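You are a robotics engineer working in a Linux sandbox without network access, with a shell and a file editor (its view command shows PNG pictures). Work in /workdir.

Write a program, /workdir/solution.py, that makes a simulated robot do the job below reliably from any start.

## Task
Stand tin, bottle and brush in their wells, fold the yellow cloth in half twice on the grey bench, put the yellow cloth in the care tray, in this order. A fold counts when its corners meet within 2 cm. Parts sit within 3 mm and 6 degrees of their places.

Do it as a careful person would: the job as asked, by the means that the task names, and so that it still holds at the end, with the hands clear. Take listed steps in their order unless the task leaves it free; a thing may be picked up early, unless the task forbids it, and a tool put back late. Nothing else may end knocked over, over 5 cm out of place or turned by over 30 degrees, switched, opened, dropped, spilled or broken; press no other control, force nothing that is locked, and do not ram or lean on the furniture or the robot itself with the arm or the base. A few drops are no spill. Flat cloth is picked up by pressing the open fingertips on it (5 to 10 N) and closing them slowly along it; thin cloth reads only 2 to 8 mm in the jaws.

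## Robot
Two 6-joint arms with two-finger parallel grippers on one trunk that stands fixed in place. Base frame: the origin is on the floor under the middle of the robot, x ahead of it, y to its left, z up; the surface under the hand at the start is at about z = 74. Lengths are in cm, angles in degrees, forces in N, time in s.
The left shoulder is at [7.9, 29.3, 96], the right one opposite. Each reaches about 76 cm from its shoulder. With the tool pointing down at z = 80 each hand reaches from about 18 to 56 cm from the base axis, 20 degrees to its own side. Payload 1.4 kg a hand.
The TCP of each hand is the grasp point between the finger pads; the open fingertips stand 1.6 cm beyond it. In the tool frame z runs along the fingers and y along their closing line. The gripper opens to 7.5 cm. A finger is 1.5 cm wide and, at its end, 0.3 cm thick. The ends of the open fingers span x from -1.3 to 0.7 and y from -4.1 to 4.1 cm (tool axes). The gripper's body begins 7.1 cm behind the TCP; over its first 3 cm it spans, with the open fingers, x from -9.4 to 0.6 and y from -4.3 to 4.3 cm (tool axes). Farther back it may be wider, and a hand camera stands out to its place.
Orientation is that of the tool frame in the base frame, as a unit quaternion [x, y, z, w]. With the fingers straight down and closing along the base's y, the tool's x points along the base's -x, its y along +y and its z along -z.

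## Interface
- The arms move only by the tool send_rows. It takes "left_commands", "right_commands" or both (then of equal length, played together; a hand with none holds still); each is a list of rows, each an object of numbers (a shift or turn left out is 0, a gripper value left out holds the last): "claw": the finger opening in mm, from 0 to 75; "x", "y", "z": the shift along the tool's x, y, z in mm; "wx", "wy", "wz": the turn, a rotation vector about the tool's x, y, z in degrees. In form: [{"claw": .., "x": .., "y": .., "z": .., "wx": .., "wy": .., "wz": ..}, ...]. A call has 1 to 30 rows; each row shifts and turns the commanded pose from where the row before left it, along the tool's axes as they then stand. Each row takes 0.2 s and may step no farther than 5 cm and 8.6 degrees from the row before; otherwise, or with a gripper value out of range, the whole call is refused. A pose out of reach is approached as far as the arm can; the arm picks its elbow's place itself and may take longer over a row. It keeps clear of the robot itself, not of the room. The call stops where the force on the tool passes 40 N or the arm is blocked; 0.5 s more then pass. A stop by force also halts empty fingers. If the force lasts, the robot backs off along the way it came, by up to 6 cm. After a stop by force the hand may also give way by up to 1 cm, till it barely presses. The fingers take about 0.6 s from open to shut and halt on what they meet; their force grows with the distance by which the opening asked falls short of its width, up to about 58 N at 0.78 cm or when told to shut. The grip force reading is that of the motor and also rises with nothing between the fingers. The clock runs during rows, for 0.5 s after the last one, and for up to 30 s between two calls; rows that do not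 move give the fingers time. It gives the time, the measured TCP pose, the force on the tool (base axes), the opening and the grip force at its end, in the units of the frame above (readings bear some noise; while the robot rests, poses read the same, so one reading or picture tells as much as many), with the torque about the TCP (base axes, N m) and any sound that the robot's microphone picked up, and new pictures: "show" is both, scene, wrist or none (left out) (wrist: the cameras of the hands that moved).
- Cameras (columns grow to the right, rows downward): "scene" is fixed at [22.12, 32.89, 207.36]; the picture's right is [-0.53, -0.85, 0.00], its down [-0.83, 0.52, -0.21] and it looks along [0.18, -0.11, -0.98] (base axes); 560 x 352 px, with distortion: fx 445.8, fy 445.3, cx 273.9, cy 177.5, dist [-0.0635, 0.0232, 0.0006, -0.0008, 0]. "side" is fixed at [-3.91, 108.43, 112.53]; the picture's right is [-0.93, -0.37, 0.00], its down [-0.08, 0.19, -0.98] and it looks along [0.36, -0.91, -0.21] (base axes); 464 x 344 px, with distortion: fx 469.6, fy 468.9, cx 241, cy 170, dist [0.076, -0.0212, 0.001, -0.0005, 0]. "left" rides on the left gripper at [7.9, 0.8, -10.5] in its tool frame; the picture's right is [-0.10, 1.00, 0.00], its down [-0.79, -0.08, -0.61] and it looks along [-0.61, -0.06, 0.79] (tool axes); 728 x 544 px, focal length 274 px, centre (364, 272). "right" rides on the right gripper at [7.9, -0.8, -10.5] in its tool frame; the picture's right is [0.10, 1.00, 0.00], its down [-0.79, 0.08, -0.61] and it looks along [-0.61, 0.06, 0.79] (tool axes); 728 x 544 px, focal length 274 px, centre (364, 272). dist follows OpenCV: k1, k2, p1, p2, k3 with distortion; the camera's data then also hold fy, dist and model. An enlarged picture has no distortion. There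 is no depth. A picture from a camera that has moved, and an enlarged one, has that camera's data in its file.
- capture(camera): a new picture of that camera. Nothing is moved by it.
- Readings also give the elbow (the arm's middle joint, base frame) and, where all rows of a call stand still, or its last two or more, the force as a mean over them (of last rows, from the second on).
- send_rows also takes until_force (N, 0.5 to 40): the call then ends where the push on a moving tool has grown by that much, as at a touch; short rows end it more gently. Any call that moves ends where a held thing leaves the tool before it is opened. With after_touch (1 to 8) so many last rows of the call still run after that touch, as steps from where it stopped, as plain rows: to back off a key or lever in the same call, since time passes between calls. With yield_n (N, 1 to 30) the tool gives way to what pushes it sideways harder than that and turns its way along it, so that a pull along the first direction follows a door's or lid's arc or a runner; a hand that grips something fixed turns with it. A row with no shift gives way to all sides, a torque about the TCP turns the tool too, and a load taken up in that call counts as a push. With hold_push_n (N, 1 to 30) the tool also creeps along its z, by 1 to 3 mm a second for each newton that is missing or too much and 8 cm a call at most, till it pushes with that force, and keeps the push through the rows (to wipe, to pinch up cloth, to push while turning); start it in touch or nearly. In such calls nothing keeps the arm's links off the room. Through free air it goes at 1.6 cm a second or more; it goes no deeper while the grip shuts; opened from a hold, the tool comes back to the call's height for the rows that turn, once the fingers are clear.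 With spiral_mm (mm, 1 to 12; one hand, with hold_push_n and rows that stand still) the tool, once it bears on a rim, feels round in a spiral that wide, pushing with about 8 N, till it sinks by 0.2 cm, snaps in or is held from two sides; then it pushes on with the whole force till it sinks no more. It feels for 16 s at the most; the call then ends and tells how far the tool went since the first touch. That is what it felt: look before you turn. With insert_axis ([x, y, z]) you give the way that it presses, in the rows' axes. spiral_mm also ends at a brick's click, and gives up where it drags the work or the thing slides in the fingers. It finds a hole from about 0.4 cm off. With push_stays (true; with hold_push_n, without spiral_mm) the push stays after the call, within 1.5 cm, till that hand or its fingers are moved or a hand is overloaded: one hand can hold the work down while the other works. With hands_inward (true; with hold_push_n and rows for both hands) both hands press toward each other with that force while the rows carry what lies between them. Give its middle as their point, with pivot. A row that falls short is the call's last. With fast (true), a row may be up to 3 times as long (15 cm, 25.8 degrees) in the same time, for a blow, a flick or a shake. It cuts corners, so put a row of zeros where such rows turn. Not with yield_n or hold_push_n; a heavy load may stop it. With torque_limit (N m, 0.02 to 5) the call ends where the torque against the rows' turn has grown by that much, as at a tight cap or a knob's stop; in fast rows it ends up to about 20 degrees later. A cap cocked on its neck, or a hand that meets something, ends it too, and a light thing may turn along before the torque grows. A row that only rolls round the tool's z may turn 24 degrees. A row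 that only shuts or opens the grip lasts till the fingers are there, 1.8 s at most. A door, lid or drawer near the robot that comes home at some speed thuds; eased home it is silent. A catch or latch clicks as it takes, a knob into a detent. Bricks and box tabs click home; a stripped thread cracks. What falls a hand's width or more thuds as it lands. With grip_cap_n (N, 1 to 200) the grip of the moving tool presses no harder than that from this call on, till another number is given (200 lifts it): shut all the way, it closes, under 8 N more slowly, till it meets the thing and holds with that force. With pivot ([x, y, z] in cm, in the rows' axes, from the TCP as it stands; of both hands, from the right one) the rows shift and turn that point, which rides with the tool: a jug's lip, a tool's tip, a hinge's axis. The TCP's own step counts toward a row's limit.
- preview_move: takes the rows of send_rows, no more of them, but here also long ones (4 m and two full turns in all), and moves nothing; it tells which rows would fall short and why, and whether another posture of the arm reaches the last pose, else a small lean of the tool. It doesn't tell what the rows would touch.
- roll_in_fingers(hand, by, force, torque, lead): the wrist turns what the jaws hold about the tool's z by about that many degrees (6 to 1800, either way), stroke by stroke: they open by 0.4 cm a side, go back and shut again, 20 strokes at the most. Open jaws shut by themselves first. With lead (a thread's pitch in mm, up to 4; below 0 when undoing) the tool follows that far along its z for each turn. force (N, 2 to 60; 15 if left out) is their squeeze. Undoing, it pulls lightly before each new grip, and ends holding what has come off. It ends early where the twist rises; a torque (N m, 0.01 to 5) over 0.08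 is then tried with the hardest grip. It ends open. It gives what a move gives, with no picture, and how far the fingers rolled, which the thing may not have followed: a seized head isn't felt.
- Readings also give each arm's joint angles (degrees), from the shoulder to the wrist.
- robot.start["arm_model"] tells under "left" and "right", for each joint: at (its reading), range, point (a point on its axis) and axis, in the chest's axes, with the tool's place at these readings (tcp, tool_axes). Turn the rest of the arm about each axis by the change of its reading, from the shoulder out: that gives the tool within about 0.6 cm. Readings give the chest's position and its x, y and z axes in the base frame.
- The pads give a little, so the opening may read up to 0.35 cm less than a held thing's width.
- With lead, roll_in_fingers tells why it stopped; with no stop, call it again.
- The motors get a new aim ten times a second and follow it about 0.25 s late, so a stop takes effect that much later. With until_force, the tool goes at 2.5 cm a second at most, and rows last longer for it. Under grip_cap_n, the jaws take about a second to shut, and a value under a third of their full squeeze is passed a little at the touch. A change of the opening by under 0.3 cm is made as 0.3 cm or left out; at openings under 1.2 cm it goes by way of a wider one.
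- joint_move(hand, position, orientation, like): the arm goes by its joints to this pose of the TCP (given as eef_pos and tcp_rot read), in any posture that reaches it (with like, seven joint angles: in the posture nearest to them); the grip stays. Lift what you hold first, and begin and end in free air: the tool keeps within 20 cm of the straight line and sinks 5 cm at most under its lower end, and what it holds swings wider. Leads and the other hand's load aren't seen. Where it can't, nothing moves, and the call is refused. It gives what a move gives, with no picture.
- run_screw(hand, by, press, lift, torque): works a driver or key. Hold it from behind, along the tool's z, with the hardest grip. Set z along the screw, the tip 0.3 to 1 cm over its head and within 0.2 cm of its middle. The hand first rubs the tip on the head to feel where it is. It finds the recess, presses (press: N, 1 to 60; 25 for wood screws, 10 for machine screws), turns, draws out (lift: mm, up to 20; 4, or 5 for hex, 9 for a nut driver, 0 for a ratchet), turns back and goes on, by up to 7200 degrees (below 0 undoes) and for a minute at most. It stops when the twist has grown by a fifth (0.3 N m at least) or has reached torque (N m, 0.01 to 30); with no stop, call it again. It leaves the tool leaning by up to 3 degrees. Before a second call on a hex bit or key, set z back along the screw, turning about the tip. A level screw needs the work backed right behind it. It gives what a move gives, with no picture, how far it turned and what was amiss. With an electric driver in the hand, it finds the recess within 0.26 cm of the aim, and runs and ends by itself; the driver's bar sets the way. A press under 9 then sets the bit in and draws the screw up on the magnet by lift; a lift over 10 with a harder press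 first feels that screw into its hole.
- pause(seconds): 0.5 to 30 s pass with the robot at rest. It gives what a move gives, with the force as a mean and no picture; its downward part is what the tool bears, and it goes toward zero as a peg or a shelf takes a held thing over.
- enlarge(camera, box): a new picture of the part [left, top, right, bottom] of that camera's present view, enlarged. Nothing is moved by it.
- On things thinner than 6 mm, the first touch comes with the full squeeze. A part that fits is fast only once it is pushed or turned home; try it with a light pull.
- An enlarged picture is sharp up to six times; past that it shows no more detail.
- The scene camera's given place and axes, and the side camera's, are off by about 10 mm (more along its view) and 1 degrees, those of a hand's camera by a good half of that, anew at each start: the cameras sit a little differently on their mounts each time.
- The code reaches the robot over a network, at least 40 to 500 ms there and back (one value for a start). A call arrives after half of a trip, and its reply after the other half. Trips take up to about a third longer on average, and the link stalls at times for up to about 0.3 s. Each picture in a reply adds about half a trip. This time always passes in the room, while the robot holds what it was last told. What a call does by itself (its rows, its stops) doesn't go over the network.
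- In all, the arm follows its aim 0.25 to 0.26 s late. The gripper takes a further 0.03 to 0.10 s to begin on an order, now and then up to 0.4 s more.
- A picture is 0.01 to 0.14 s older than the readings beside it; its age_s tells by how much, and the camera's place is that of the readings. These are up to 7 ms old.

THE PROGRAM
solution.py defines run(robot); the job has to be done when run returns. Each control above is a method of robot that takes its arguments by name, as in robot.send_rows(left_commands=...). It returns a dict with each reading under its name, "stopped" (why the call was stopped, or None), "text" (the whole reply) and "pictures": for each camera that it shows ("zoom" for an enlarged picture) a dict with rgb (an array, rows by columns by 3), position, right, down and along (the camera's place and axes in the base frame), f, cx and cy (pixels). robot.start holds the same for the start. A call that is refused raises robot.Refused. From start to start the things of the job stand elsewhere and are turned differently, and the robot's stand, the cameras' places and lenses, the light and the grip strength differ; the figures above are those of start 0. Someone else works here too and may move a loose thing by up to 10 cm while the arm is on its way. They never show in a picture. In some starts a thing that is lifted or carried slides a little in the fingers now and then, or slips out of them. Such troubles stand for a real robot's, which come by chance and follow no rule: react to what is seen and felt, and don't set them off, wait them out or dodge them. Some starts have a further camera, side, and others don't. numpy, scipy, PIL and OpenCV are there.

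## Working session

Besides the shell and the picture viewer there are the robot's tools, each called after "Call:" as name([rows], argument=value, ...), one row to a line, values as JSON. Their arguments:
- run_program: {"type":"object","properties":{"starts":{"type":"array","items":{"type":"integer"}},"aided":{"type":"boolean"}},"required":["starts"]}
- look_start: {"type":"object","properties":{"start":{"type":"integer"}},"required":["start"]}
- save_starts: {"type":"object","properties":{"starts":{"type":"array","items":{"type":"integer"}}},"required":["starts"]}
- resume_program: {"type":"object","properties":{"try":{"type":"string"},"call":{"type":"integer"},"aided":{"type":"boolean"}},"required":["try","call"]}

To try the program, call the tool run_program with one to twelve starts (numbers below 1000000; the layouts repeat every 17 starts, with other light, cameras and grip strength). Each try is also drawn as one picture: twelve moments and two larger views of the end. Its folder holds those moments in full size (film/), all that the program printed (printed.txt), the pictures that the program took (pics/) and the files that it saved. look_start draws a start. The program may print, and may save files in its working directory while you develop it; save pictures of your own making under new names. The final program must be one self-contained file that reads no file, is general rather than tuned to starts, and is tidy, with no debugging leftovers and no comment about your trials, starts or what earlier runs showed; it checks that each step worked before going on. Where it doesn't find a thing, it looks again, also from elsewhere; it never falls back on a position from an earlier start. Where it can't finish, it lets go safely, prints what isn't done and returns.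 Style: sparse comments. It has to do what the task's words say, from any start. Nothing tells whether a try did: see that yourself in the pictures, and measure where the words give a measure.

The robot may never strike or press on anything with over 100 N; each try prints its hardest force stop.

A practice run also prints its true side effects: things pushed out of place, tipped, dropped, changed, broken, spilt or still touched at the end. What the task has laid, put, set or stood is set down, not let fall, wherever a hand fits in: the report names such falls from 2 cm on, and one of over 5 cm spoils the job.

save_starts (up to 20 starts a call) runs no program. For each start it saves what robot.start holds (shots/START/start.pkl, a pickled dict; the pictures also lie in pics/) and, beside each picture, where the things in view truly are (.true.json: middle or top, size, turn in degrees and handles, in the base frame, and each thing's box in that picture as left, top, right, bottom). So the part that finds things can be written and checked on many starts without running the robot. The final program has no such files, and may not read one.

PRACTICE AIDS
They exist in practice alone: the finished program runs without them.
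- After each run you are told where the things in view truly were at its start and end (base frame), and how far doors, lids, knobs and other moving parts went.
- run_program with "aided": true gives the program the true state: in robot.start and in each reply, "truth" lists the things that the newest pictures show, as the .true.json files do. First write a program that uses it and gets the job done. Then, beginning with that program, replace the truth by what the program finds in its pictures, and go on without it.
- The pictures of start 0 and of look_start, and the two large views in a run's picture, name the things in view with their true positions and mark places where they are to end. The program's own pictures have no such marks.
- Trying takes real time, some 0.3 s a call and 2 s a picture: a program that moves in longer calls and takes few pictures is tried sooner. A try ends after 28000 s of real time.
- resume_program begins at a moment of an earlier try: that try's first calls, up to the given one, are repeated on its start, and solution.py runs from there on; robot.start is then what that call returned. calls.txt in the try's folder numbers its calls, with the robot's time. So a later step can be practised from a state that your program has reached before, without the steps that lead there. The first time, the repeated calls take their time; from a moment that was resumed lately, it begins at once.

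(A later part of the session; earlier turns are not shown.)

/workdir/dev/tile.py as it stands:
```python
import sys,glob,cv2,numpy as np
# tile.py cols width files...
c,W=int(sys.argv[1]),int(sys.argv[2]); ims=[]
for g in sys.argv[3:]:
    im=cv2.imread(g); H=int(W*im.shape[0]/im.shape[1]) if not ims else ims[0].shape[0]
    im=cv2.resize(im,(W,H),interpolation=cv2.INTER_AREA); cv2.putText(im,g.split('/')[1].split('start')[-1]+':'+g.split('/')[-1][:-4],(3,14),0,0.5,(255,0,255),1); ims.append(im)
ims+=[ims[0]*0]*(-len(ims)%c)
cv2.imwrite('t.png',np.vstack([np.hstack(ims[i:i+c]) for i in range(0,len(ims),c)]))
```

```bash
cd /workdir; cat src/f_parts.py src/g_handling.py src/j_job.py
```

```text
# ---------------------------------------------------------------- seeing the parts

TO_LIGHT, TO_DARK, OFF_WOOD = (0.8, 0.0, 0.0), (-0.8, 0.0, 0.0), (-0.7, 0.0, 0.7)


def ring(radius, z, eye, side, contrast, count=36):
    """A level circle's edges: those that face the eye (side 1), the others (-1) or all (0)."""
    shape = circle(radius, count)
    rows = level_edges(shape, z, contrast)
    return rows[faces(shape, eye) == (side > 0)] if side else rows


def flanks(radius, low, high, eye):
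    spread = np.degrees(np.arccos(radius / max(norm(eye[:2]), radius)))
    outward = np.repeat(np.c_[heading(bearing(eye) + np.array([-spread, spread])).T, [0, 0]], 4, axis=0)
    return edges(radius * outward + np.tile(np.linspace(low, high, 4), 2)[:, None] * UP, UP, outward, TO_LIGHT)


def tin_edges(eye):
    return np.concatenate([ring(2.13, 2.4, eye, 0, TO_LIGHT), ring(2.32, 2.4, eye, 0, TO_DARK),
                           ring(2.715, 0.08, eye, 1, TO_LIGHT), ring(2.755, 2.31, eye, -1, TO_LIGHT),
                           flanks(2.73, 0.4, 2.0, eye)])


def bottle_edges(eye):
    return np.concatenate([ring(1.64, 1.35, eye, 1, TO_LIGHT), ring(1.64, 3.89, eye, 1, TO_DARK),
                           ring(0.92, 5.34, eye, 1, TO_LIGHT, 24), ring(0.92, 6.7, eye, -1, TO_LIGHT, 24),
                           flanks(1.64, 1.5, 3.5, eye), flanks(0.92, 5.7, 6.5, eye)])


def brush_edges(eye):
    core, normals = rectangle((4.07, 1.175), 0.25)
    ahead = ((eye[:2] - core) * normals).sum(1)
    out, up = 0.42 * unit(np.c_[np.full(len(core), eye[2] - 2), -ahead]).T
    wood = level_edges((core + out[:, None] * normals, normals), np.where(ahead > 0, 1.44, 2.28) + up, OFF_WOOD)
    feet, normals = rectangle((4.36, 1.44), 0.4)
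    return np.r_[wood, level_edges((feet, normals), 0, TO_LIGHT)[((eye[:2] - feet) * normals).sum(1) > 0.3 * eye[2]]]


def is_dark(rgb):
    return (rgb.max(-1) < 0.6) & ~is_brown(rgb)


def is_wood(rgb):
    red, green, blue = np.moveaxis(rgb, -1, 0)
    return (red > 1.12 * green) & (blue < 0.88 * green) & (blue > 0.48 * green) & (green > 0.4)


class Part:
    """A thing that goes in a well. Its frame lies in the middle of its underside, with x along it."""

    def __init__(self, name, size, grip, well, rim, edges_from, has_colour):
        self.name, (self.length, self.width, self.height), self.grip = name, size, grip
        self.seat, self.depth = flat(*well, 0, TRAY_FLOOR), rim - TRAY_FLOOR
        self.edges_from, self.has_colour = edges_from, has_colour
        self.round = self.length == self.width
        self.pose = self.home = None

    def hull(self):
        outline = (circle(self.width / 2, 16) if self.round else rectangle((self.length / 2, self.width / 2), 0.8))[0]
        return np.concatenate([np.c_[outline, np.full(len(outline), z)] for z in (0, self.height)])

    def merit(self, view, pose):
        points, _, outward, contrast = np.split(self.edges_from(apply(inverse(pose), view.pose[:3, 3])), 4, axis=1)
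        inner, outer = (view.pixels(points + side * outward, pose) for side in (-0.3, 0.3))
        step = ((view.colours(outer) - view.colours(inner)) * contrast).sum(1)
        return np.mean(np.clip(step, -0.05, 0.2) * view.shows(inner) * view.shows(outer))

    def fit(self, view, guesses, doubt, share=0.6):
        """The best of the fits from these guesses, or None."""
        scale = np.clip(view.focal / norm(guesses[0][:3, 3] - view.pose[:3, 3]) / 18, 0.5, 1.0)
        reaches, middle = [int(scale * reach + 1) for reach in (8, 5, 3, 2, 2)], self.height / 2 * UP
        best = max((Fit(view, guess, self.edges_from, doubt, reaches, middle) for guess in guesses), key=lambda fit: fit.hits)
        return best.pose if best.share > share and best.hits > 22 else None

    def search(self, view, middle, radius, tray, on_tray=False):
        """The pose of the part, standing near a place on the bench or on the tray, or None."""
        level = BENCH + on_tray * TRAY_FLOOR
        plan = Plan(view, middle[:2] - radius, middle[:2] + radius, level + self.height, 0.5)
        size = int(1.3 * self.width) | 1
        crowd = cv2.blur((self.has_colour(plan.rgb) & plan.seen).astype(np.float32), (size, size)) > 0.35
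        pale = cv2.blur(((plan.rgb.min(-1) > 0.5) & plan.seen).astype(np.float32), (21, 21)) > 0.25
        beyond = beyond_tray(tray, plan.places)
        places = plan.places[crowd & (beyond < -1 if on_tray else pale & (beyond > 1))]
        yaws = [0] if self.round else range(0, 180, 30)
        if len(places) == 0:
            return None
        poses = [flat(*place, yaw, level) for place in places[::1 + len(places) * len(yaws) // 3000] for yaw in yaws]
        merits, guesses = np.array([self.merit(view, pose) for pose in poses]), []
        for index in np.argsort(-merits)[:4]:
            nearby = [poses[index] @ flat(x, y, yaw, 0) for x, y in np.mgrid[-0.6:0.7:0.3, -0.6:0.7:0.3].reshape(2, -1).T
                      for yaw in ([0] if self.round else (-12, -6, 0, 6, 12))]
            guesses.append(max(nearby, key=lambda pose: self.merit(view, pose)))
        pose = self.fit(view, guesses, [1, 1, 8, 0.6, 0.6, 0.15])
        if pose is None:
            tilts = [about(self.height * UP, np.r_[12 * heading(way), 0, 0, 0, 0.4]) for way in range(0, 360, 90)]
            pose = self.fit(view, [guess @ tilt for guess in guesses[:2] for tilt in tilts], [12, 12, 8, 1, 1, 0.6], 0.7)
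        return pose

    def seen_near(self, view, guess):
        """The pose of the part where it is within a centimetre of the guess, or None."""
        tilt = 0.5 if abs(guess[2, 3] - BENCH) < 0.3 else 5.0
        steps = [(0, 0, 0), (0.5, 0, 0), (-0.5, 0, 0), (0, 0.5, 0), (0, -0.5, 0), (0, 0, 0.5), (0, 0, -0.5)]
        return self.fit(view, [shifted(guess, step) for step in steps], [tilt, tilt, 3, 0.4, 0.4, 0.3], 0.5)

    def seen_held(self, view, tool, held):
        """The part's pose in the tool's frame after it may have slid in the fingers, or None."""
        tilt = 5.0 if self.round else 0.6
        guesses = [shifted(tool @ held, along * tool[:3, 0] - down * UP)
                   for down in (0, 0.5, -0.5, 1.0, 1.5, 2.0) for along in (0, 0.5, -0.5)]
        pose = self.fit(view, guesses, [tilt, tilt, 3, 0.4, 0.4, 0.3], 0.5)
        return None if pose is None else inverse(tool) @ pose


def make_parts():
    return [Part("tin", (5.6, 5.6, 2.4), 1.15, TIN_WELL, 1.33, tin_edges, is_dark),
            Part("bottle", (3.2, 3.2, 6.8), 2.6, BOTTLE_WELL, 1.5, bottle_edges, is_dark),
            Part("brush", (9.0, 3.2, 2.8), 1.3, BRUSH_WELL, 1.3, brush_edges, is_wood)]


# ---------------------------------------------------------------- standing the parts in their wells

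SAFE_HEIGHT, CARRY_HEIGHT, HOVER, SPARE_OPENING = 10.0, 4.2, 0.5, 1.9
LOOKOUTS = [(-20, 0), (-20, 16), (-18, -15), (-6, -8), (-6, 10), (-26, 6), (4, -18)]


def spot(rig, view, part, middle, radius):
    for on_tray in (False, True):
        pose = part.search(view, middle, radius, rig.tray, on_tray)
        if pose is not None:
            return pose
    return None


def find_part(rig, part, parts):
    arm = rig.right
    for x, y in LOOKOUTS:
        place = rig.tray[:3, 3] + [x, y, 20]
        place[0] = max(place[0], 29)
        rig.jump(arm, within_reach(arm, place, arm.toward(place) / 2, 5))
        view = rig.look(arm)
        for other in parts:
            if other.pose is None:
                other.pose = spot(rig, view, other, place, 30)
        if part.pose is not None:
            return
    raise Unfinished("the %s was not found standing" % part.name)


def pose_at_well(rig, part):
    """The yaw and the least lean with which the hand reaches the part's well."""
    well = rig.tray @ part.seat
    yaw = rig.right.toward(well[:3, 3])
    if not part.round:
        yaw += wrap(bearing(well[:3, 0]) - yaw, 180)
    for lean in range(5, 41, 5):
        poses = [tip_pose(well[:3, 3] + (part.grip + height) * UP, pointing(yaw, lean)) for height in (-0.5, 5)]
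        if all(map(rig.right.reaches, poses)):
            return yaw, lean
    raise Unfinished("the %s's well is out of reach" % part.name)


def room_for_hand(rig, pose, part, parts):
    """The least distance from the open fingers and the camera to the bench, the tray and the other parts."""
    half = (part.width + SPARE_OPENING) / 2
    hand = apply(pose, [[x, side * (half + 0.4), z] for x, z in ((0.7, 1.6), (-0.8, 1.6), (-2, 0)) for side in (-1, 1)]
                 + [[x, y, -9.5] for x in (7, 10) for y in (-3, 0, 2)])
    height, beyond = hand[:, 2] - BENCH, beyond_tray(rig.tray, hand)
    room = [np.maximum(np.abs(beyond + 0.3) - 0.3, height - TRAY_TOP).min(), (height + 0.6 * (beyond > 0)).min()]
    for other in parts:
        if other is not part and other.pose is not None:
            local = apply(inverse(other.pose), hand)
            local[:, 0] = np.maximum(np.abs(local[:, 0]) - (other.length - other.width) / 2, 0)
            room.append(np.maximum(np.hypot(*local[:, :2].T) - other.width / 2, local[:, 2] - other.height).min())
    return min(room)


def grip_pose(rig, part, parts):
    """The grip that leaves most room, is square to the part and suits its well best."""
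    arm, middle = rig.right, apply(part.pose, part.grip * UP)
    lean, natural = pose_at_well(rig, part)[1], arm.toward(middle)
    yaws = natural + np.arange(-90, 91, 10) if part.round else bearing(part.pose[:3, 0]) + np.array([0, 180])
    tilt = np.degrees(np.cross(UP, part.pose[:3, 2]))
    options = []
    for yaw in yaws:
        for extra in (0, 5, 10, 20, -10, -20, -30):
            pose = tip_pose(middle, turn(tilt) @ pointing(yaw, lean + extra))
            if arm.reaches(pose) and arm.reaches(shifted(pose, 5 * UP), 0.3):
                cost = abs(wrap(yaw - natural)) / 100 + (extra / 10 if extra >= 0 else 1 - extra / 30) + 2 * abs(pose[2, 1])
                options.append((cost - 4 * min(room_for_hand(rig, pose, part, parts), 1.2), pose))
    if not options:
        raise Unfinished("the %s is out of reach" % part.name)
    return min(options, key=lambda option: option[0])[1]


def raised(arm, pose, height):
    """The pose with the fingertips at this height, leaning outward as far as the arm needs."""
    return carried(arm, pose[:3, :3], on_bench(tip_of(pose), height))


def go_above(rig, arm, pose):
    """Brings an empty hand above a pose, by a way that passes over everything on the bench."""
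    if tip_of(arm.pose)[2] < BENCH + SAFE_HEIGHT - 1:
        rig.move({arm: [raised(arm, arm.pose, SAFE_HEIGHT)]}, step=2.0)
    change = change_of(arm.pose[:3, 3], pose @ inverse(arm.pose))
    if norm(change[:3]) > 40 or norm(change[3:]) > 22 or not arm.sure:
        rig.jump(arm, raised(arm, pose, SAFE_HEIGHT + 5))
    rig.move({arm: [raised(arm, pose, SAFE_HEIGHT)]})


def pick_up(rig, part, parts):
    """Grips the part where it stands. Returns its pose in the tool's frame, or None if it must be tried anew."""
    arm, grip = rig.right, grip_pose(rig, part, parts)
    go_above(rig, arm, grip)
    for height in (part.height - part.grip + 1.3, 0):
        rig.move({arm: [shifted(grip, height * UP)]}, step=1.5, opening=part.width + SPARE_OPENING)
        rig.settle([arm])
        view, before = rig.look(arm), part.pose
        part.pose = part.seen_near(view, before)
        if part.pose is None:
            part.pose = spot(rig, view, part, before[:3, 3], 15)
        if part.pose is None or norm(part.pose[:3, 3] - before[:3, 3]) > 1.5:
            return None
        spin = 0 if part.round else wrap(bearing(part.pose[:3, 0]) - bearing(before[:3, 0]), 180)
        grip = tip_pose(apply(part.pose, part.grip * UP), turn([0, 0, spin]) @ grip[:3, :3])
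    if norm(tip_of(arm.pose) - tip_of(grip)) > 0.3:
        rig.move({arm: [grip]})
        rig.settle([arm])
    rig.grip([arm], [0] * 7, grip_cap_n=40)
    if not holds(arm, part):
        return None
    held = inverse(arm.pose) @ part.pose
    seen = part.seen_held(rig.look(arm), arm.pose, held)
    return shifted(held, [0, -held[1, 3], 0]) if seen is None else seen


def holds(arm, part):
    return abs(arm.opening - part.width + 0.1) < 0.5


def in_well(part, pose, tray):
    """The pose that a part would have in its well, turned no more than is needed."""
    well = tray @ part.seat
    yaw = bearing((inverse(well) @ pose)[:3, 0])
    return well @ flat(0, 0, yaw if part.round else 180 * round(yaw / 180), 0)


def is_seated(part, pose, tray):
    outline = part.hull()[:len(part.hull()) // 2]
    off = apply(inverse(in_well(part, pose, tray)) @ pose, outline) - outline
    return off[:, 2].max() < 0.6 * part.depth and off[:, 2].mean() < 0.3 and np.hypot(*off[:, :2].T).max() < 0.5


def tray_behind(rig, view, part, pose, parts):
    """The tray's pose from what the parts leave in sight of it, or None."""
    for other in parts:
        if other.pose is not None:
            view.hide(1.05 * other.hull(), pose if other is part else other.pose)
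    return tray_in(rig, view)


def upright_at(rig, part, held, place, fixed):
    """The pose in which the hand can best stand the held part at a place, or None. A fixed brush keeps its line."""
    arm, options = rig.right, []
    for yaw in range(0, 360, 180 if fixed and not part.round else 10):
        pose = place @ flat(0, 0, yaw, 0)
        hand = pose @ inverse(held)
        if apply(hand, [10, 0, -9.5])[2] > BENCH + 3 and all(arm.reaches(shifted(hand, z * UP), 0.5) for z in (-0.5, 4)):
            options.append((abs(wrap(bearing(hand[:3, 1]) - 90 - arm.toward(place[:3, 3]))), pose))
    return min(options, key=lambda option: option[0])[1] if options else None


def carry(rig, part, held, goals):
    """Lifts the held part and takes it low over these poses. Returns whether it is still held."""
    arm = rig.right
    if not arm.sure:
        rig.jump(arm, arm.pose)

    def lift_needed():
        return BENCH + CARRY_HEIGHT - apply(arm.pose @ held, part.hull())[:, 2].min()

    for attempt in range(3):
        if lift_needed() > 0.7 and holds(arm, part):
            rig.move({arm: [raised(arm, arm.pose, tip_of(arm.pose)[2] - BENCH + lift_needed())]}, step=1.5, rest=2, tries=1)
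    for pose in goals:
        if not holds(arm, part) or lift_needed() > 1.2:
            return False
        rig.move({arm: [shifted(pose, (BENCH + CARRY_HEIGHT - pose[2, 3]) * UP) @ inverse(held)]}, step=2.0, rest=2, tries=1)
        rig.settle([arm], 0.4, 1.5, 2)
    return holds(arm, part)


def lower_into_well(rig, part, held, parts):
    """Sets the held part down in its well. Returns its pose in the tool's frame, and whether the well was seen."""
    arm, tray = rig.right, rig.tray

    def measured():
        nonlocal held, tray
        view = rig.look(arm)
        seen = part.seen_held(view, arm.pose, held)
        held = held if seen is None else seen
        tray = tray_behind(rig, view, part, arm.pose @ held, parts)
        return tray is not None and holds(arm, part)

    def from_seat(height):
        return shifted(in_well(part, arm.pose @ held, tray), height * UP) @ inverse(held)

    for attempt in range(5):
        if not measured():
            return held, False
        miss = change_of((arm.pose @ held)[:3, 3], from_seat(part.depth + HOVER) @ inverse(arm.pose))
        if norm(miss[3:5]) > 2.5 and not carry(rig, part, held, [from_seat(0) @ held]):
            return held, False
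        if attempt == 4 or attempt and norm(miss[3:5]) < 0.1 and norm(miss[:3]) < 2:
            break
        rig.move({arm: [from_seat(part.depth + HOVER + 0.3 * (attempt == 0))]}, step=1.0)
        rig.settle([arm], 0.08)
    rig.move({arm: [from_seat(-0.3)]}, step=0.4)
    if measured() and not is_seated(part, arm.pose @ held, tray):
        rig.play({arm: [arm.aim] * 5}, hold_push_n=8, spiral_mm=5, insert_axis=(-UP @ arm.aim[:3, :3]).tolist())
        arm.restart(arm.read, sure=False)
    return held, True


def let_part_go(rig, part):
    arm = rig.right
    if not arm.sure:
        rig.jump(arm, arm.pose)
    rig.grip([arm], [part.width + 1.2] * 3)
    rig.move({arm: [raised(arm, arm.pose, tip_of(arm.pose)[2] - BENCH + part.height - part.grip + 3)]}, step=1.0)


def put_back(rig, part, held):
    """Stands the held part where it was first found. Returns its pose in the tool's frame."""
    arm, home = rig.right, upright_at(rig, part, held, part.home, False)
    if home is not None and carry(rig, part, held, [home]):
        seen = part.seen_held(rig.look(arm), arm.pose, held)
        held = held if seen is None else seen
        rig.move({arm: [shifted(home, -0.2 * UP) @ inverse(held)]}, step=0.8)
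    elif holds(arm, part):
        rig.move({arm: [shifted(arm.pose, -CARRY_HEIGHT * UP)]}, step=0.5, until_force=6)
    return held


def try_to_seat(rig, part, parts):
    """Takes the part to its well once, and notes where it is afterwards."""
    arm, held = rig.right, pick_up(rig, part, parts)
    if held is None:
        rig.grip([arm], [part.width + SPARE_OPENING] * 2)
        return
    goal, down = upright_at(rig, part, held, rig.tray @ part.seat, True), False
    if goal is not None:
        # The brush comes in lengthwise, past the bottle.
        direct = part.round or beyond_tray(rig.tray, part.pose[:3, 3]) < 0
        if carry(rig, part, held, [goal] if direct else [shifted(goal, -13 * rig.tray[:3, 0]), goal]):
            held, down = lower_into_well(rig, part, held, parts)
    lost_tray = goal is not None and holds(arm, part) and not down
    if holds(arm, part) and not down:
        held = put_back(rig, part, held)
    place = arm.pose @ held
    let_part_go(rig, part)
    view = rig.look(arm)
    part.pose = part.seen_near(view, in_well(part, place, rig.tray)) if down else None
    if part.pose is None:
        part.pose = spot(rig, view, part, place[:3, 3], 15)
    if lost_tray:
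        go_above(rig, arm, arm.pose)
        find_tray_again(rig)
    elif down and part.pose is not None:
        tray = tray_behind(rig, view, part, part.pose, parts)
        part.pose = part.pose if tray is None else rig.tray @ inverse(tray) @ part.pose


def stand_in_well(rig, part, parts):
    for attempt in range(8):
        if part.pose is None:
            go_above(rig, rig.right, rig.right.pose)
            find_part(rig, part, parts)
        if is_seated(part, part.pose, rig.tray):
            return
        if part.pose[2, 2] > 0.99 and beyond_tray(rig.tray, part.pose[:3, 3]) > part.length / 2 or part.home is None:
            part.home = flat(*part.pose[:2, 3], bearing(part.pose[:3, 0]))
        try_to_seat(rig, part, parts)
    if part.pose is None or not is_seated(part, part.pose, rig.tray):
        raise Unfinished("the %s could not be stood in its well" % part.name)
# ---------------------------------------------------------------- the job

STEPS = ["stand the tin in its well", "stand the bottle in its well", "stand the brush in its well",
         "fold the cloth once", "fold the cloth a second time", "put the cloth in the tray"]


def work(rig):
    """Does the steps in their order, and yields after each."""
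    locate_tray(rig)
    park(rig, rig.left)
    survey(rig, rig.right)
    parts = make_parts()
    for part in parts:
        stand_in_well(rig, part, parts)
        yield
    go_above(rig, rig.right, rig.right.pose)
    park(rig, rig.right)
    survey(rig, rig.left)
    corner = free_corner(rig)
    strip = fold_once(rig, corner + [5, 19, 0])
    yield
    stack = fold_again(rig, strip, corner + [3, 11.5, 0])
    yield
    lay_in_tray(rig, stack, corner + [13, 12, 0])
    if not is_in_tray(rig):
        raise Unfinished("the cloth does not lie within the tray")
    yield


def withdraw(rig):
    """Sets down whatever a hand still holds, and takes the hands clear."""
    for arm in rig.arms:
        if arm.squeezing and arm.opening > CLOTH_HELD:
            point = on_bench(tip_of(arm.pose))
            point[1] = min(point[1], 30)
            height = tip_of(arm.pose)[2] - BENCH
            rig.move({arm: [carried(arm, arm.pose[:3, :3], point + z * UP) for z in (height, 1.2)]}, step=0.5, until_force=8)
            rig.grip([arm], [arm.opening + 1.5] * 4)
        if tip_of(arm.pose)[2] < BENCH + SAFE_HEIGHT:
            rig.move({arm: [raised(arm, arm.pose, SAFE_HEIGHT + 2)]}, step=1.2)
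        park(rig, arm)


def run(robot):
    rig, done = Rig(robot), 0
    try:
        for _ in work(rig):
            done += 1
    except (Unfinished, robot.Refused) as reason:
        print("Not done: %s (%s)." % (", ".join(STEPS[done:]), reason))
    else:
        print("All steps are done.")
    try:
        withdraw(rig)
    except (Unfinished, robot.Refused) as reason:
        print("The hands could not be taken clear (%s)." % reason)
```

```bash
cd /workdir; cat dev/dbg.py dev/w1.py dev/k2.py dev/k3.py dev/nop.py dev/ksum.sh; ls runs | tail -5
```

```text
# ---- development aids
import pickle as _pk, time as _time, warnings as _w
_w.simplefilter('ignore')
np.set_printoptions(precision=2, suppress=True, linewidth=220)
_T0 = _time.time()
def LOG(*a):
    with open('dbg.txt', 'a') as f: f.write(' '.join(map(str, a)) + '\n')
class Spy:
    def __init__(s, robot):
        s.r = robot; s.start = robot.start; s.Refused = robot.Refused; s.n = 0; s.truth = {t['name']: t for t in robot.start.get('truth', [])}; s.clock = 0
    def __getattr__(s, name):
        def call(**kw):
            t = _time.time(); r = getattr(s.r, name)(**kw); s.n += 1; s.last = r
            for x in r.get('truth', []): s.truth[x['name']] = x
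            rows = max([len(v) for k, v in kw.items() if k.endswith('commands')] + [0])
            if rows and not r.get('stopped') and r['clock'] - s.clock < 0.2 * rows + 0.4: LOG('SHORT', [l[:200] for l in r['text'].split('\n') if 'row' in l])
            s.clock = r.get('clock', s.clock)
            hs = [h for h in ('left', 'right') if h + '_commands' in kw or kw.get('hand') == h]
            LOG('  #%d %s t=%.1f real=%.1f' % (s.n, name, s.clock, _time.time() - t), {k: (len(v) if k.endswith('commands') else v) for k, v in kw.items() if k not in ('position', 'orientation', 'like')},
                *['%s p=%s F=%s T=%s w=%.2f g=%.0f' % (h[0], r[h + '_eef_pos'], r[h + '_ft_force'], r[h + '_ft_torque'], r[h + '_grip_width'], r[h + '_gripper_force']) for h in hs], r.get('stopped') or '')
            return r
        return call
_add = Arm.add_sighting
def _add2(self, read, camera, fit, guess, pivot):
    e = self.as_true(read, self.errors) @ self.camera_on_tool
    tcp = self.as_true(read, self.errors)[:3, 3]
    LOG('sighting', self.name, len(self.sightings), 'hits', fit.hits, 'share %.2f' % fit.share, 'predicted miss', change_of(tcp, camera @ inverse(e)))
    _add(self, read, camera, fit, guess, pivot)
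Arm.add_sighting = _add2
def TW(rig):
    if not hasattr(rig, 'TW'):
        O = np.array(rig.robot.truth['care tray']['top']) + [0, -7.2, -0.6]
        rig.TW = rig.tray @ inverse(flat(O[0], O[1]))
    return rig.TW
def true_corners(rig):
    return apply(TW(rig), rig.robot.truth['yellow cloth']['own_corners'])
def zoom(rig, cam, P, half):
    P = apply(inverse(TW(rig)), P)
    if cam not in rig.robot.start['pictures']: return
    p = rig.robot.start['pictures'][cam]; q = np.array([p['right'], p['down'], p['along']]) @ (np.array(P) - p['position'])
    u = q[:2] / q[2] * p['f'] + [p['cx'], p['cy']]; H, W = p['rgb'].shape[:2]; a = half * p['f'] / q[2]; c = a * H / W
    u = np.clip(u, [a, c], [W - a, H - c])
    return rig.robot.enlarge(camera=cam, box=[int(u[0] - a), int(u[1] - c), int(u[0] + a), int(u[1] + c)])
def tips(arm):
    return apply(arm.pose, [[0.1, s * (arm.opening / 2 + 0.15), 1.6] for s in (-1, 1)])
def setup(robot, arms='rl'):
    robot = Spy(robot); rig = Rig(robot)
    locate_tray(rig)
    if robot.truth: TW(rig)
    park(rig, rig.left)
    for arm in (rig.right, rig.left):
        if arm.name[0] in arms: survey(rig, arm)
        if arm is rig.right: park(rig, arm)
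    return rig
def guarded(f):
    def run(robot):
        import traceback
        try: f(robot)
        except Unfinished as why: LOG('UNFINISHED', why)
        except Exception: LOG('UNFINISHED crash', traceback.format_exc())
    return run
def save_state(rig, name, **extra):
    import zlib, base64
    d = dict(arms=[dict(a.__dict__) for a in rig.arms], rig={k: v for k, v in rig.__dict__.items() if k not in ('robot', 'arms', 'left', 'right', 'overhead')}, extra=extra, truth=rig.robot.truth,
             overhead=(dict(rig.overhead[0], rgb=np.zeros_like(rig.overhead[0]['rgb'])), rig.overhead[1]), cams={c: dict(p, rgb=np.zeros_like(p['rgb'])) for c, p in rig.robot.start['pictures'].items()})
    open(name + '.state', 'w').write(base64.b64encode(zlib.compress(_pk.dumps(d))).decode())
    LOG('STATE', name, 'call', rig.robot.n, 'clock', rig.robot.clock, 'at', rig.left.read[:3, 3])
def load_state(robot):
    import zlib, base64
    now = np.r_[robot.start['left_eef_pos'], robot.start['right_eef_pos']]
    d = min((_pk.loads(zlib.decompress(base64.b64decode(s))) for s in STATES), key=lambda d: norm(np.r_[d['arms'][0]['read'][:3, 3], d['arms'][1]['read'][:3, 3]] - now))
    rig = Rig.__new__(Rig); rig.__dict__.update(d['rig']); rig.robot = Spy(robot); rig.robot.start = dict(robot.start, pictures=d['cams']); rig.overhead = d['overhead']
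    rig.robot.truth = {**d['truth'], **rig.robot.truth}
    rig.arms = rig.left, rig.right = Arm.__new__(Arm), Arm.__new__(Arm)
    for a, v in zip(rig.arms, d['arms']): a.__dict__.update(v)
    LOG('resumed, off by', np.r_[rig.left.read[:3, 3], rig.right.read[:3, 3]] - now)
    rig.note(robot.start)
    return rig, d['extra']
NAMES = dict(tin='green wax tin', bottle='leather cream bottle', brush='wooden polishing brush')
SHOTS = []; RIG = []
def true_part(rig, p):
    t = rig.robot.truth[NAMES[p.name]]; c = apply(TW(rig), t['centre'])
    return flat(c[0], c[1], t['yaw'] + 90 + bearing(TW(rig)[:3, 0]), c[2] - p.height / 2), t.get('tilt')
def true_tray(rig):
    t = rig.robot.truth['care tray']; return TW(rig) @ flat(*t['top'][:2], t['yaw'] + 90) @ flat(0, -7.2, 0, 0)
_look = Rig.look
def _look2(rig, arm):
    view = _look(rig, arm); T = TW(rig)
    SHOTS.append(dict(n=rig.robot.n, tag=arm.name, cam=view.pose, tool=arm.pose, read=arm.read, opening=arm.opening, tray=rig.tray, TW=T, truth=dict(rig.robot.truth)))
    _pk.dump(SHOTS, open('shots.pkl', 'wb')); return view
Rig.look = _look2
def traced(name, show=lambda *a: ''):
    f = globals()[name]
    def g(*a, **k):
        r = f(*a, **k); LOG(name.upper(), show(r, *a)); return r
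    globals()[name] = g
def _err(rig, p, pose):
    g, tilt = true_part(rig, p); return None if pose is None else (pose[:3, 3] - g[:3, 3]).round(2)
def _well(r, rig, view, p, pose, parts):
    g, tilt = true_part(rig, p); tr = (inverse(true_tray(rig) @ p.seat) @ g)[:3, 3]
    if r is None: return '%s MISSING tray true %s tilt %s' % (p.name, tr, tilt)
    m = inverse(r @ p.seat) @ pose; return '%s seen %s tilt %.1f true %s tilt %s err %s seated %s' % (p.name, m[:3, 3], np.degrees(np.arccos(m[2, 2])), tr, tilt, m[:3, 3] - tr, is_seated(p, pose, r))
traced('tray_behind', _well)
_sh = Part.seen_held
def _sh2(p, view, tool, held):
    r = _sh(p, view, tool, held)
    if r is None: LOG('HELD MISSING', p.name)
    elif norm((r - held)[:3, 3]) > 0.5: LOG('SLID', p.name, (r - held)[:3, 3])
    return r
Part.seen_held = _sh2
traced('put_back', lambda r, rig, p, *a: p.name)
traced('spot', lambda r, rig, v, p, *a: '%s %s' % (p.name, _err(rig, p, r)))
traced('pick_up', lambda r, rig, p, *a: '%s %s w %.2f' % (p.name, None if r is None else _err(rig, p, rig.right.pose @ r), rig.right.opening))
traced('carry', lambda r, rig, p, *a: '%s %s' % (p.name, r))
traced('lower_into_well', lambda r, rig, p, *a: '%s %s' % (p.name, r[1]))
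KEYS = [(28.5, 45.5), (37, 31), (38.0, 37.8), (37, 33), (37.5, 35.1), (38, 27), (34, 36), (37, 25), (33, 30), (34.3, 29.8), (38, 41), (40, 28), (24.7, 28.8), (33, 44), (32, 34), (34, 38), (42, 27)]
def layout(robot):
    c = np.array([t for t in robot.start['truth'] if t['name'] == 'yellow cloth'][0]['own_corners'][0][:2])
    return int(np.argmin(np.linalg.norm(np.array(KEYS) - c, axis=1)))
RIG = []
def r1(a): return np.round(np.asarray(a, float), 1).ravel().tolist()
def TC(shot=None):
    rig = RIG[0]; C = true_corners(rig)
    if shot: zoom(rig, shot if shot in rig.robot.start['pictures'] else 'scene', C.mean(0) * [1, 1, 0] + [0, 0, max(C[:, 2].mean(), 77)], 18); C = true_corners(rig)
    if not hasattr(rig, 'o'): rig.o = np.argsort([(bearing(c - C.mean(0)) - 90) % 360 for c in C])
    return C[rig.o]
def rel(C, ref, way): return r1(np.array([(C - ref) @ way, (C - ref) @ np.cross(UP, way), C[..., 2] - BENCH]).T)
def wrapf(name, after=None, before=None):
    f = globals()[name]
    def g(*a, **k):
        b = before(*a) if before else None
        r = f(*a, **k)
        try:
            if after: LOG(name.upper(), after(r, b, *a))
        except Exception as e: LOG('wrapper', name, repr(e))
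        return r
    globals()[name] = g
def mx(C): return 'max %.1f' % max(norm(a - b) for a in C for b in C)
def _cc(r, b, view, guess, *a):
    if r is None: return 'None'
    C = TC(); RIG[0].B = C[[3, 2]]; d = np.linalg.norm((C - r)[:, :2], axis=1); return [(int(i), r1((r - C[i])[:2]), r1(C[i, 2] - BENCH)) for i in np.argsort(d)[:2] if d[i] < 3]
wrapf('cloth_corner', _cc)
wrapf('find_edge', lambda r, b, rig, g, o, *a: r1((r - rig.tray[:3, 3] - [-24.5, 73.5, 0]) @ o))
wrapf('find_cloth', lambda r, b, rig, *a: (r1((r.middle - TC().mean(0))[:2]), r1([r.length, r.width, bearing(r.far)])))
wrapf('take_corners', lambda r, b, rig, c, *a: (r is not None, rig.left.opening, rig.right.opening, [rel(C, tip_of(a.pose), AHEAD) for a, C in zip(rig.arms, TC('side'))]))
def g1(C): return r1(C[0] - C[3]), r1(C[1] - C[2])
wrapf('lay_in_two', lambda r, b, rig, *a: (r is not None, g1(TC('side'))))
def sdir(C): return 'dir %.0f' % bearing(C[1] + C[2] - C[0] - C[3])
def peek(rig, arm):
    if PEEK: rig.robot.enlarge(camera=arm.name, box=[224, 90, 504, 300])
PEEK = True
def stack(way=None, shot=None):
    C = TC(shot); return 'RB', r1(C[2] - C[1]), 'LB', r1(C[3] - C[1]), 'LT', r1(C[0] - C[1]), mx(C)
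def holder(): return min(RIG[0].arms, key=lambda a: norm(tip_of(a.pose) - TC().mean(0)))
def layers(C): return 'L', r1(C[0] - C[3]), 'R', r1(C[1] - C[2])
def stack(way=None, shot=None):
    C = TC(shot); return 'LT', r1(C[0] - C[3]), 'RT', r1(C[1] - C[3]), 'RB', r1(C[2] - C[3]), mx(C)
def note(tag):
    rig = RIG[0]
    if not hasattr(rig, 'second'): return
    C = TC('side'); tip = tip_of(rig.left.pose)
    far = np.cross(unit((tip - tip_of(rig.right.pose)) * [1, 1, 0]), UP); D = C - tip
    M = np.array([far, np.cross(UP, far), UP])
    if tag in ('SHUT', 'HANG'): LOG(tag, rig.left.opening, rig.right.opening, 'T', r1(M @ D[1]), 'B', r1(M @ D[2]), 'low T-B', r1(M @ (C[0] - C[3])))
    else: LOG(tag, stack())
def top(rig, middle, tag, arm=None):
    arm = arm or rig.left; view = rig.look(arm)
    u = view.pixels(np.array([middle]))[0]; u = np.clip(u, [160, 120], [568, 424]).astype(int)
    rig.robot.enlarge(camera=arm.name, box=[int(u[0] - 160), int(u[1] - 120), int(u[0] + 160), int(u[1] + 120)]); LOG(tag, stack())
wrapf('turn_strip', lambda r, b, rig, *a: (layers(TC('side')), 'dir', round(bearing(TC()[3] - TC()[2])), r1(TC()[2, :2])), lambda rig, *a: setattr(rig, 'second', 1))
wrapf('turn_stack', lambda r, b, rig, *a: stack(None, 'side'))

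wrapf('fold_again', lambda r, b, rig, *a: (top(rig, r.middle, 'TOP'), stack(), round(bearing(r.far)), r1([r.length, r.width])))
wrapf('pat', lambda r, b, rig, *a: g1(TC()))
def _tip(r, b, rig, arm, *a):
    peek(rig, arm); return r, arm.opening, stack(None, 'side')
wrapf('take_tip', _tip)
def _sheet(r, b, rig, arm, middle, length, width, *a):
    if length < 25 or hasattr(rig, 'second'): return r1([r.length, r.width])
    C = TC(); right = unit((C[2] - C[3]) * [1, 1, 0]); far = np.cross(UP, right); u, w = (r.outline - C[3]) @ right, (r.outline - C[3]) @ far
    LOG('STRIP far', r1([np.median(w[(abs(u - a) < 1) & (w > 8)]) for a in (4, 15, 26)]), 'near', r1([np.median(w[(abs(u - a) < 1) & (w < 8)]) for a in (8, 15, 22)]), 'Bdrag', r1((C[[3, 2]] - rig.B)[:, 0]))
wrapf('see_sheet', _sheet)
wrapf('is_in_tray', lambda r, b, rig: (top(rig, TC().mean(0) - [7, -7, 0], 'TRAYTOP', rig.right), bool(r), stack(LEFT), 'at', r1(apply(inverse(rig.tray), TC().mean(0)))))
_locate = locate_tray
def locate_tray(rig):
    _locate(rig); RIG.append(rig); TW(rig); TC(); rig.k = layout(rig.robot); rig.tray0 = true_tray(rig)
    if 'VARY' in globals(): v = VARY(rig.k); globals().update(v); LOG('V', *['%s=%s' % i for i in v.items()])
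def part_report(rig):
    out = []
    for p in make_parts():
        g, tilt = true_part(rig, p); m = inverse(true_tray(rig) @ p.seat) @ g
        out.append((p.name, r1(m[:3, 3]), tilt) + (() if p.round else (round(wrap(bearing(m[:3, 0]), 180)),)))
    return out, 'tray', r1((true_tray(rig) - rig.tray0)[:2, 3])
_run = run
def print(*a): LOG('PRINT', *a)
@guarded
def run(robot):
    robot = Spy(robot); _run(robot)
    rig = RIG[0]; zoom(rig, 'scene', rig.tray[:3, 3], 28); LOG('END', part_report(rig), stack(LEFT))
_sc = steer_cloth
def steer_cloth(rig, sheet, middle, angle):
    a0 = bearing(np.subtract(*TC()[:2])); _sc(rig, sheet, middle, angle); C = TC('side')
    LOG('TURNED', round(angle), 'got', round(wrap(bearing(C[0] - C[1]) - a0)), r1([norm(C[k] - C[k - 1]) for k in range(4)]), r1((C.mean(0) - middle)[:2]))
_sq = square_cloth
def square_cloth(rig, *a):
    r = _sq(rig, *a); del rig.o; TC(); return r
_ft = fold_turned
def fold_turned(rig, middle, place, length, width):
    save_state(rig, 'turned', args=(middle, place, length, width)); st = _ft(rig, middle, place, length, width); save_state(rig, 'four', stack=st.__dict__); return st
def VARY(k):
    i = [0, 1, 2, 3, 4, 5, 6, 7, 9, 12, 14, 16].index(k)
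    return dict(STROKES=((1.5,), (6.0, 1.5), (3.3,))[i % 3], IRON=(4, 9)[i // 3 % 2], TIP_DEPTH=(4.5, 3.8)[i // 6])

def stand_in_well(*a): pass
#!/bin/bash
for d in $(ls -d runs/$1_start* | sort -t t -k3 -n); do echo "== ${d#*start} $(grep '^V ' $d/dbg.txt | sed 's/END_//g')"; grep -E "^(${2:-LAY_IN_TWO|OPENED|LAY_IN_FOUR|TAKE_TIP|IS_IN}|UNF|PRINT Not.*[a-z]\)\.)|Error" $d/dbg.txt | sed -E 's/[][(),{}:]//g; s/ True//; s/LAY_IN_//; s/IS_IN_//; s/TAKE_//' | tr -d "'" | cut -c1-150; done
069_start24
069_start26
069_start29
069_start31
069_start33
```

```bash
cd /workdir; dev/ksum.sh 069 "LAID|WIPED|TOP |TAKE_TIP|IS_IN" | cut -c1-110; dev/ksum.sh 068 "WIPED|TOP " | cut -c1-110
```

```text
== 17 V STROKES=(1.5,) IRON=4 TIP_DEPTH=4.5
LAID LT 0.3 -0.3 0.1 RT -2.5 -1.7 4.7 RB -3.1 -3.3 1.6 max 5.6
WIPED LT 0.2 -0.2 0.1 RT 1.1 0.2 0.5 RB -0.2 -2.7 2.3 max 3.7
TOP LT 0.2 -0.3 0.1 RT 1.1 -0.0 0.7 RB -0.7 -2.1 2.3 max 3.2
TIP 0.45 LT 0.2 0.2 0.1 RT -0.1 1.1 0.6 RB 1.9 -0.7 2.4 max 3.2
TRAY None LT 0.7 0.1 0.1 RT 0.7 0.2 0.6 RB 1.5 -1.2 2.3 max 3.0 at -7.9 12.2 1.5
== 18 V STROKES=(6.0, 1.5) IRON=4 TIP_DEPTH=4.5
LAID LT 0.1 0.6 0.0 RT -3.2 -0.9 2.0 RB -3.3 -0.8 1.5 max 4.1
WIPED LT 0.0 0.8 0.1 RT -0.5 0.6 2.0 RB -2.5 0.1 2.1 max 3.3
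TOP LT -0.1 0.8 0.1 RT -0.6 0.6 2.0 RB -2.7 0.3 2.1 max 3.4
TIP 0.4 LT -0.8 0.2 0.1 RT -0.7 -0.3 2.1 RB -0.9 -2.4 2.3 max 3.4
TRAY None LT -0.2 0.4 0.1 RT 0.2 0.3 1.8 RB 0.1 -2.0 1.9 max 3.0 at -8.1 13.7 1.7
== 19 V STROKES=(3.3,) IRON=4 TIP_DEPTH=4.5
LAID LT 0.3 -0.1 0.1 RT -2.5 -1.9 4.3 RB -3.5 -1.0 1.9 max 5.4
WIPED LT 0.2 0.0 0.2 RT 0.2 0.0 0.4 RB -1.6 -0.4 2.2 max 2.7
TOP LT 0.3 0.1 0.2 RT 0.3 0.1 0.5 RB -1.6 -0.2 2.2 max 2.8
TIP 0.39 LT -0.0 0.2 0.2 RT -0.1 0.2 0.3 RB -0.9 -1.5 2.1 max 2.7
TRAY None LT 0.4 -0.1 0.2 RT 0.3 -0.4 0.3 RB -0.3 -1.9 2.1 max 2.8 at -5.5 15.7 1.3
== 20 V STROKES=(1.5,) IRON=9 TIP_DEPTH=4.5
LAID LT 0.2 0.6 0.0 RT -3.9 0.1 2.4 RB -4.0 -0.3 1.6 max 4.8
WIPED LT 0.0 0.8 0.0 RT -1.7 1.2 2.1 RB -2.5 0.8 2.0 max 3.3
TOP LT 0.1 0.9 0.1 RT -1.5 1.5 2.0 RB -2.5 1.1 1.9 max 3.3
PRINT Not done put the cloth in the tray the cloth was not seen lying as it should.
== 21 V STROKES=(6.0, 1.5) IRON=9 TIP_DEPTH=4.5
LAID LT -0.1 0.8 0.0 RT -2.6 -0.7 2.4 RB -2.6 -1.1 1.8 max 3.8
WIPED LT -0.1 1.0 0.0 RT 0.4 0.5 1.8 RB -1.0 -0.3 2.3 max 2.8
TOP LT -0.1 1.0 0.0 RT 0.5 0.5 1.8 RB -1.2 -0.1 2.2 max 2.7
TIP 0.39 LT -0.9 0.5 0.0 RT -0.1 0.7 1.8 RB -0.5 -1.2 2.2 max 2.8
TRAY None LT -0.6 0.4 0.1 RT 0.6 0.4 1.8 RB -0.0 -1.9 2.2 max 3.2 at -4.8 16.1 1.7
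== 22 V STROKES=(3.3,) IRON=9 TIP_DEPTH=4.5
LAID LT -0.0 0.9 0.0 RT -3.3 -0.3 4.8 RB -4.3 -0.0 2.1 max 5.9
WIPED LT -0.2 1.0 0.0 RT -0.7 1.5 0.6 RB -2.8 0.6 2.0 max 3.5
TOP LT -0.2 1.0 0.1 RT -0.7 1.6 0.7 RB -2.5 0.9 1.9 max 3.3
TIP 0.29 LT -1.0 0.1 0.1 RT -1.7 -0.2 0.7 RB -1.6 -2.2 2.0 max 3.4
TRAY None LT -0.5 0.1 0.1 RT -0.8 -0.5 0.8 RB -0.5 -2.6 1.8 max 3.2 at -9.0 12.0 1.4
== 23 V STROKES=(1.5,) IRON=4 TIP_DEPTH=3.8
LAID LT -0.1 0.0 0.5 RT -3.3 -1.4 2.2 RB -3.4 -1.2 1.7 max 4.2
WIPED LT -0.2 0.1 0.1 RT -0.6 -0.3 1.9 RB -1.5 -0.3 2.0 max 2.5
TOP LT -0.2 0.1 0.1 RT -0.6 -0.2 1.8 RB -1.6 0.1 2.0 max 2.6
TIP 0.36 LT -0.2 -0.1 0.2 RT -0.0 -0.6 1.8 RB -0.7 -1.6 2.0 max 2.7
TRAY None LT -0.0 -0.5 0.2 RT 0.3 -1.0 1.6 RB -0.3 -1.9 1.8 max 2.6 at -9.2 11.0 1.6
== 24 V STROKES=(6.0, 1.5) IRON=4 TIP_DEPTH=3.8
LAID LT 0.3 -0.6 0.1 RT -2.0 -2.1 4.2 RB -3.3 -0.8 1.8 max 5.1
WIPED LT 0.3 -0.6 0.2 RT 0.6 0.1 1.0 RB -0.8 -0.0 2.0 max 2.2
TOP LT 0.3 -0.6 0.2 RT 0.7 0.0 1.0 RB -1.1 0.4 2.0 max 2.5
TIP 0.25 LT 0.6 0.2 0.2 RT 0.1 0.7 1.0 RB -0.6 -0.9 1.9 max 2.4
TRAY None LT 1.0 0.3 0.2 RT 0.8 0.0 0.9 RB 0.0 -1.2 1.7 max 2.3 at -8.8 12.9 1.4
== 26 V STROKES=(3.3,) IRON=4 TIP_DEPTH=3.8
LAID LT 0.4 0.2 0.2 RT -1.9 -0.9 4.6 RB -2.9 -1.5 1.0 max 5.1
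WIPED LT 0.2 0.4 0.1 RT 0.8 1.0 0.5 RB -0.4 -0.6 1.9 max 2.4
TOP LT 0.3 0.4 0.1 RT 0.8 1.0 0.6 RB -0.4 -0.5 1.9 max 2.3
TIP 0.46 LT -0.2 0.4 0.1 RT -0.4 1.1 0.7 RB 0.3 -1.0 1.9 max 2.5
TRAY None LT -0.2 0.6 0.2 RT 0.1 0.9 0.9 RB 0.7 -1.4 1.8 max 2.7 at -7.6 14.0 1.4
== 29 V STROKES=(1.5,) IRON=9 TIP_DEPTH=3.8
LAID LT 0.2 0.0 0.2 RT -3.6 -0.9 2.2 RB -3.8 -1.1 1.5 max 4.4
WIPED LT -0.0 0.1 0.1 RT -1.2 -0.1 2.1 RB -1.9 -0.3 2.3 max 3.0
TOP LT 0.1 0.2 0.1 RT -1.1 -0.0 2.1 RB -2.0 0.1 2.2 max 3.0
TIP 0.35 LT -0.1 0.1 0.1 RT -0.2 -1.1 2.1 RB -0.7 -2.1 2.2 max 3.1
TRAY None LT -0.1 0.1 0.2 RT 0.2 -0.6 1.6 RB -0.3 -2.2 1.6 max 2.7 at -7.3 13.3 1.5
== 31 V STROKES=(6.0, 1.5) IRON=9 TIP_DEPTH=3.8
LAID LT -0.2 0.7 0.0 RT -3.2 -0.8 3.2 RB -3.3 -0.9 1.4 max 4.6
WIPED LT -0.4 0.8 0.0 RT -0.9 0.1 2.2 RB -1.9 -0.2 2.0 max 2.8
TOP LT -0.3 0.8 0.0 RT -0.9 0.1 2.1 RB -2.1 0.0 1.9 max 2.8
TIP 0.36 LT -0.8 -0.1 0.0 RT -0.3 -0.7 2.0 RB -0.5 -2.2 1.9 max 2.9
TRAY None LT -0.6 0.3 0.1 RT 0.1 -0.2 1.7 RB -0.4 -1.9 1.9 max 2.8 at -7.7 13.6 1.6
== 33 V STROKES=(3.3,) IRON=9 TIP_DEPTH=3.8
LAID LT 0.7 0.2 0.1 RT -2.0 -1.7 4.5 RB -2.9 -1.5 2.1 max 5.5
WIPED LT 0.7 0.5 0.2 RT 0.8 0.6 0.4 RB -1.0 -0.1 1.9 max 2.5
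TOP LT 0.6 0.5 0.2 RT 0.8 0.7 0.4 RB -0.9 -0.0 2.0 max 2.4
TIP 0.36 LT -0.0 0.8 0.2 RT -0.2 0.9 0.5 RB -0.5 -0.8 2.1 max 2.5
TRAY None LT -0.1 0.7 0.2 RT 0.1 0.1 0.6 RB 0.0 -0.8 1.6 max 2.1 at -8.3 11.9 1.3
== 0 V FINISH=wipe WIPE=1.1 DEPTH=3.7
WIPED LT 0.1 0.3 0.1 RT 0.4 -0.7 1.1 RB -1.3 -0.9 2.0 max 2.6
TOP LT 0.1 0.3 0.1 RT 0.6 -0.6 0.8 RB -0.8 -0.7 1.6 max 2.0
PRINT Not done put the cloth in the tray the cloth does not lie within the tray.
== 1 V FINISH=pat WIPE=1.0 DEPTH=3.7
WIPED LT -0.6 1.2 0.0 RT -1.0 1.5 1.4 RB -2.7 0.6 2.2 max 3.5
TOP LT -0.3 1.2 0.2 RT -0.7 1.2 1.1 RB -2.2 1.5 1.2 max 2.9
== 2 V FINISH=wipe WIPE=0.5 DEPTH=3.7
WIPED LT 0.2 0.4 0.2 RT -1.9 -3.3 0.7 RB -1.4 -4.7 0.4 max 5.4
TOP LT 0.2 0.4 0.2 RT -1.9 -3.3 0.7 RB -1.4 -4.7 0.4 max 5.4
PRINT Not done put the cloth in the tray the cloth does not lie within the tray.
== 3 V FINISH=wipe WIPE=1.1 DEPTH=4.4
WIPED LT 0.1 0.6 0.1 RT 0.8 0.1 0.9 RB -0.4 -0.8 1.7 max 2.2
TOP LT 0.5 0.2 0.1 RT 1.5 -4.7 0.0 RB -0.2 -5.7 1.4 max 6.1
== 4 V FINISH=pat WIPE=1.0 DEPTH=4.4
WIPED LT -0.0 0.4 0.1 RT -0.8 -0.0 1.9 RB -1.4 -0.5 2.2 max 2.7
TOP LT -0.0 0.5 0.2 RT -0.3 0.3 1.4 RB -0.8 -0.1 1.6 max 1.8
== 5 V FINISH=wipe WIPE=0.5 DEPTH=4.4
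WIPED LT -1.2 1.7 0.0 RT -1.2 -3.8 0.8 RB -4.9 -4.0 2.0 max 7.1
TOP LT -1.3 1.7 0.0 RT -1.0 -3.8 0.4 RB -3.8 -3.9 1.3 max 6.3
== 6 V FINISH=wipe WIPE=1.1 DEPTH=3.7
WIPED LT 0.2 0.2 0.2 RT 0.3 -0.1 0.7 RB -0.9 -0.4 1.9 max 2.1
TOP LT 0.2 0.3 0.2 RT 0.3 0.1 0.6 RB -0.7 0.0 1.6 max 1.7
== 7 V FINISH=pat WIPE=1.0 DEPTH=3.7
WIPED LT 0.1 0.2 0.2 RT -0.2 0.8 1.3 RB -1.2 0.1 2.1 max 2.4
TOP LT 0.2 0.1 0.2 RT -0.0 0.6 1.1 RB -0.7 0.2 1.5 max 1.7
== 9 V FINISH=wipe WIPE=0.5 DEPTH=3.7
WIPED LT 1.0 0.2 0.1 RT 0.9 1.8 0.0 RB -2.0 1.7 0.6 max 3.4
TOP LT 1.0 0.2 0.1 RT 0.9 1.8 0.0 RB -2.0 1.7 0.6 max 3.4
== 12 V FINISH=wipe WIPE=1.1 DEPTH=4.4
WIPED LT -0.6 1.4 0.0 RT -2.3 -1.2 1.1 RB -4.3 -2.6 2.0 max 5.8
TOP LT -0.5 1.4 0.0 RT -2.3 -1.2 1.0 RB -3.8 -2.3 1.5 max 5.2
== 14 V FINISH=pat WIPE=1.0 DEPTH=4.4
WIPED LT 0.7 0.7 0.1 RT -0.2 1.1 0.6 RB -1.2 0.3 1.7 max 2.5
TOP LT 0.9 0.6 0.2 RT 0.5 0.5 0.4 RB -0.6 -0.2 1.5 max 2.1
== 16 V FINISH=wipe WIPE=0.5 DEPTH=4.4
WIPED LT 0.1 0.6 0.1 RT -0.7 0.7 2.0 RB -1.6 -0.1 2.1 max 2.7
TOP LT 0.2 0.5 0.1 RT 0.6 -1.2 1.8 RB -0.8 -2.0 2.0 max 3.3
```

```bash
cd /workdir; cat dev/after2.py; python3 dev/after2.py 069 19,21,24,33 WIPED,TOP 4 450
```

```text
import sys,glob,re,subprocess
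# after2.py run starts tag:offset,... cols width : zoom pictures by their order in the log
run,starts,spec,cols,w=sys.argv[1:6]; fs=[]
for s in starts.split(','):
    d=f'runs/{run}_start{s}'; z=sorted(glob.glob(d+'/pics/*_zoom.png')); n=0; at={}
    for l in open(d+'/dbg.txt'):
        if ' enlarge ' in l: n+=1
        elif not l.startswith(' '): at.setdefault(l.split(' ')[0],[]).append(n-1)
    for t in spec.split(','):
        t,k,o=(t.split(':')+['0','0'])[:3]
        try: fs.append(z[at[t][int(k)]+int(o)])
        except Exception: fs.append(z[0])
subprocess.run(['python3','dev/tile.py',cols,w]+fs)
```

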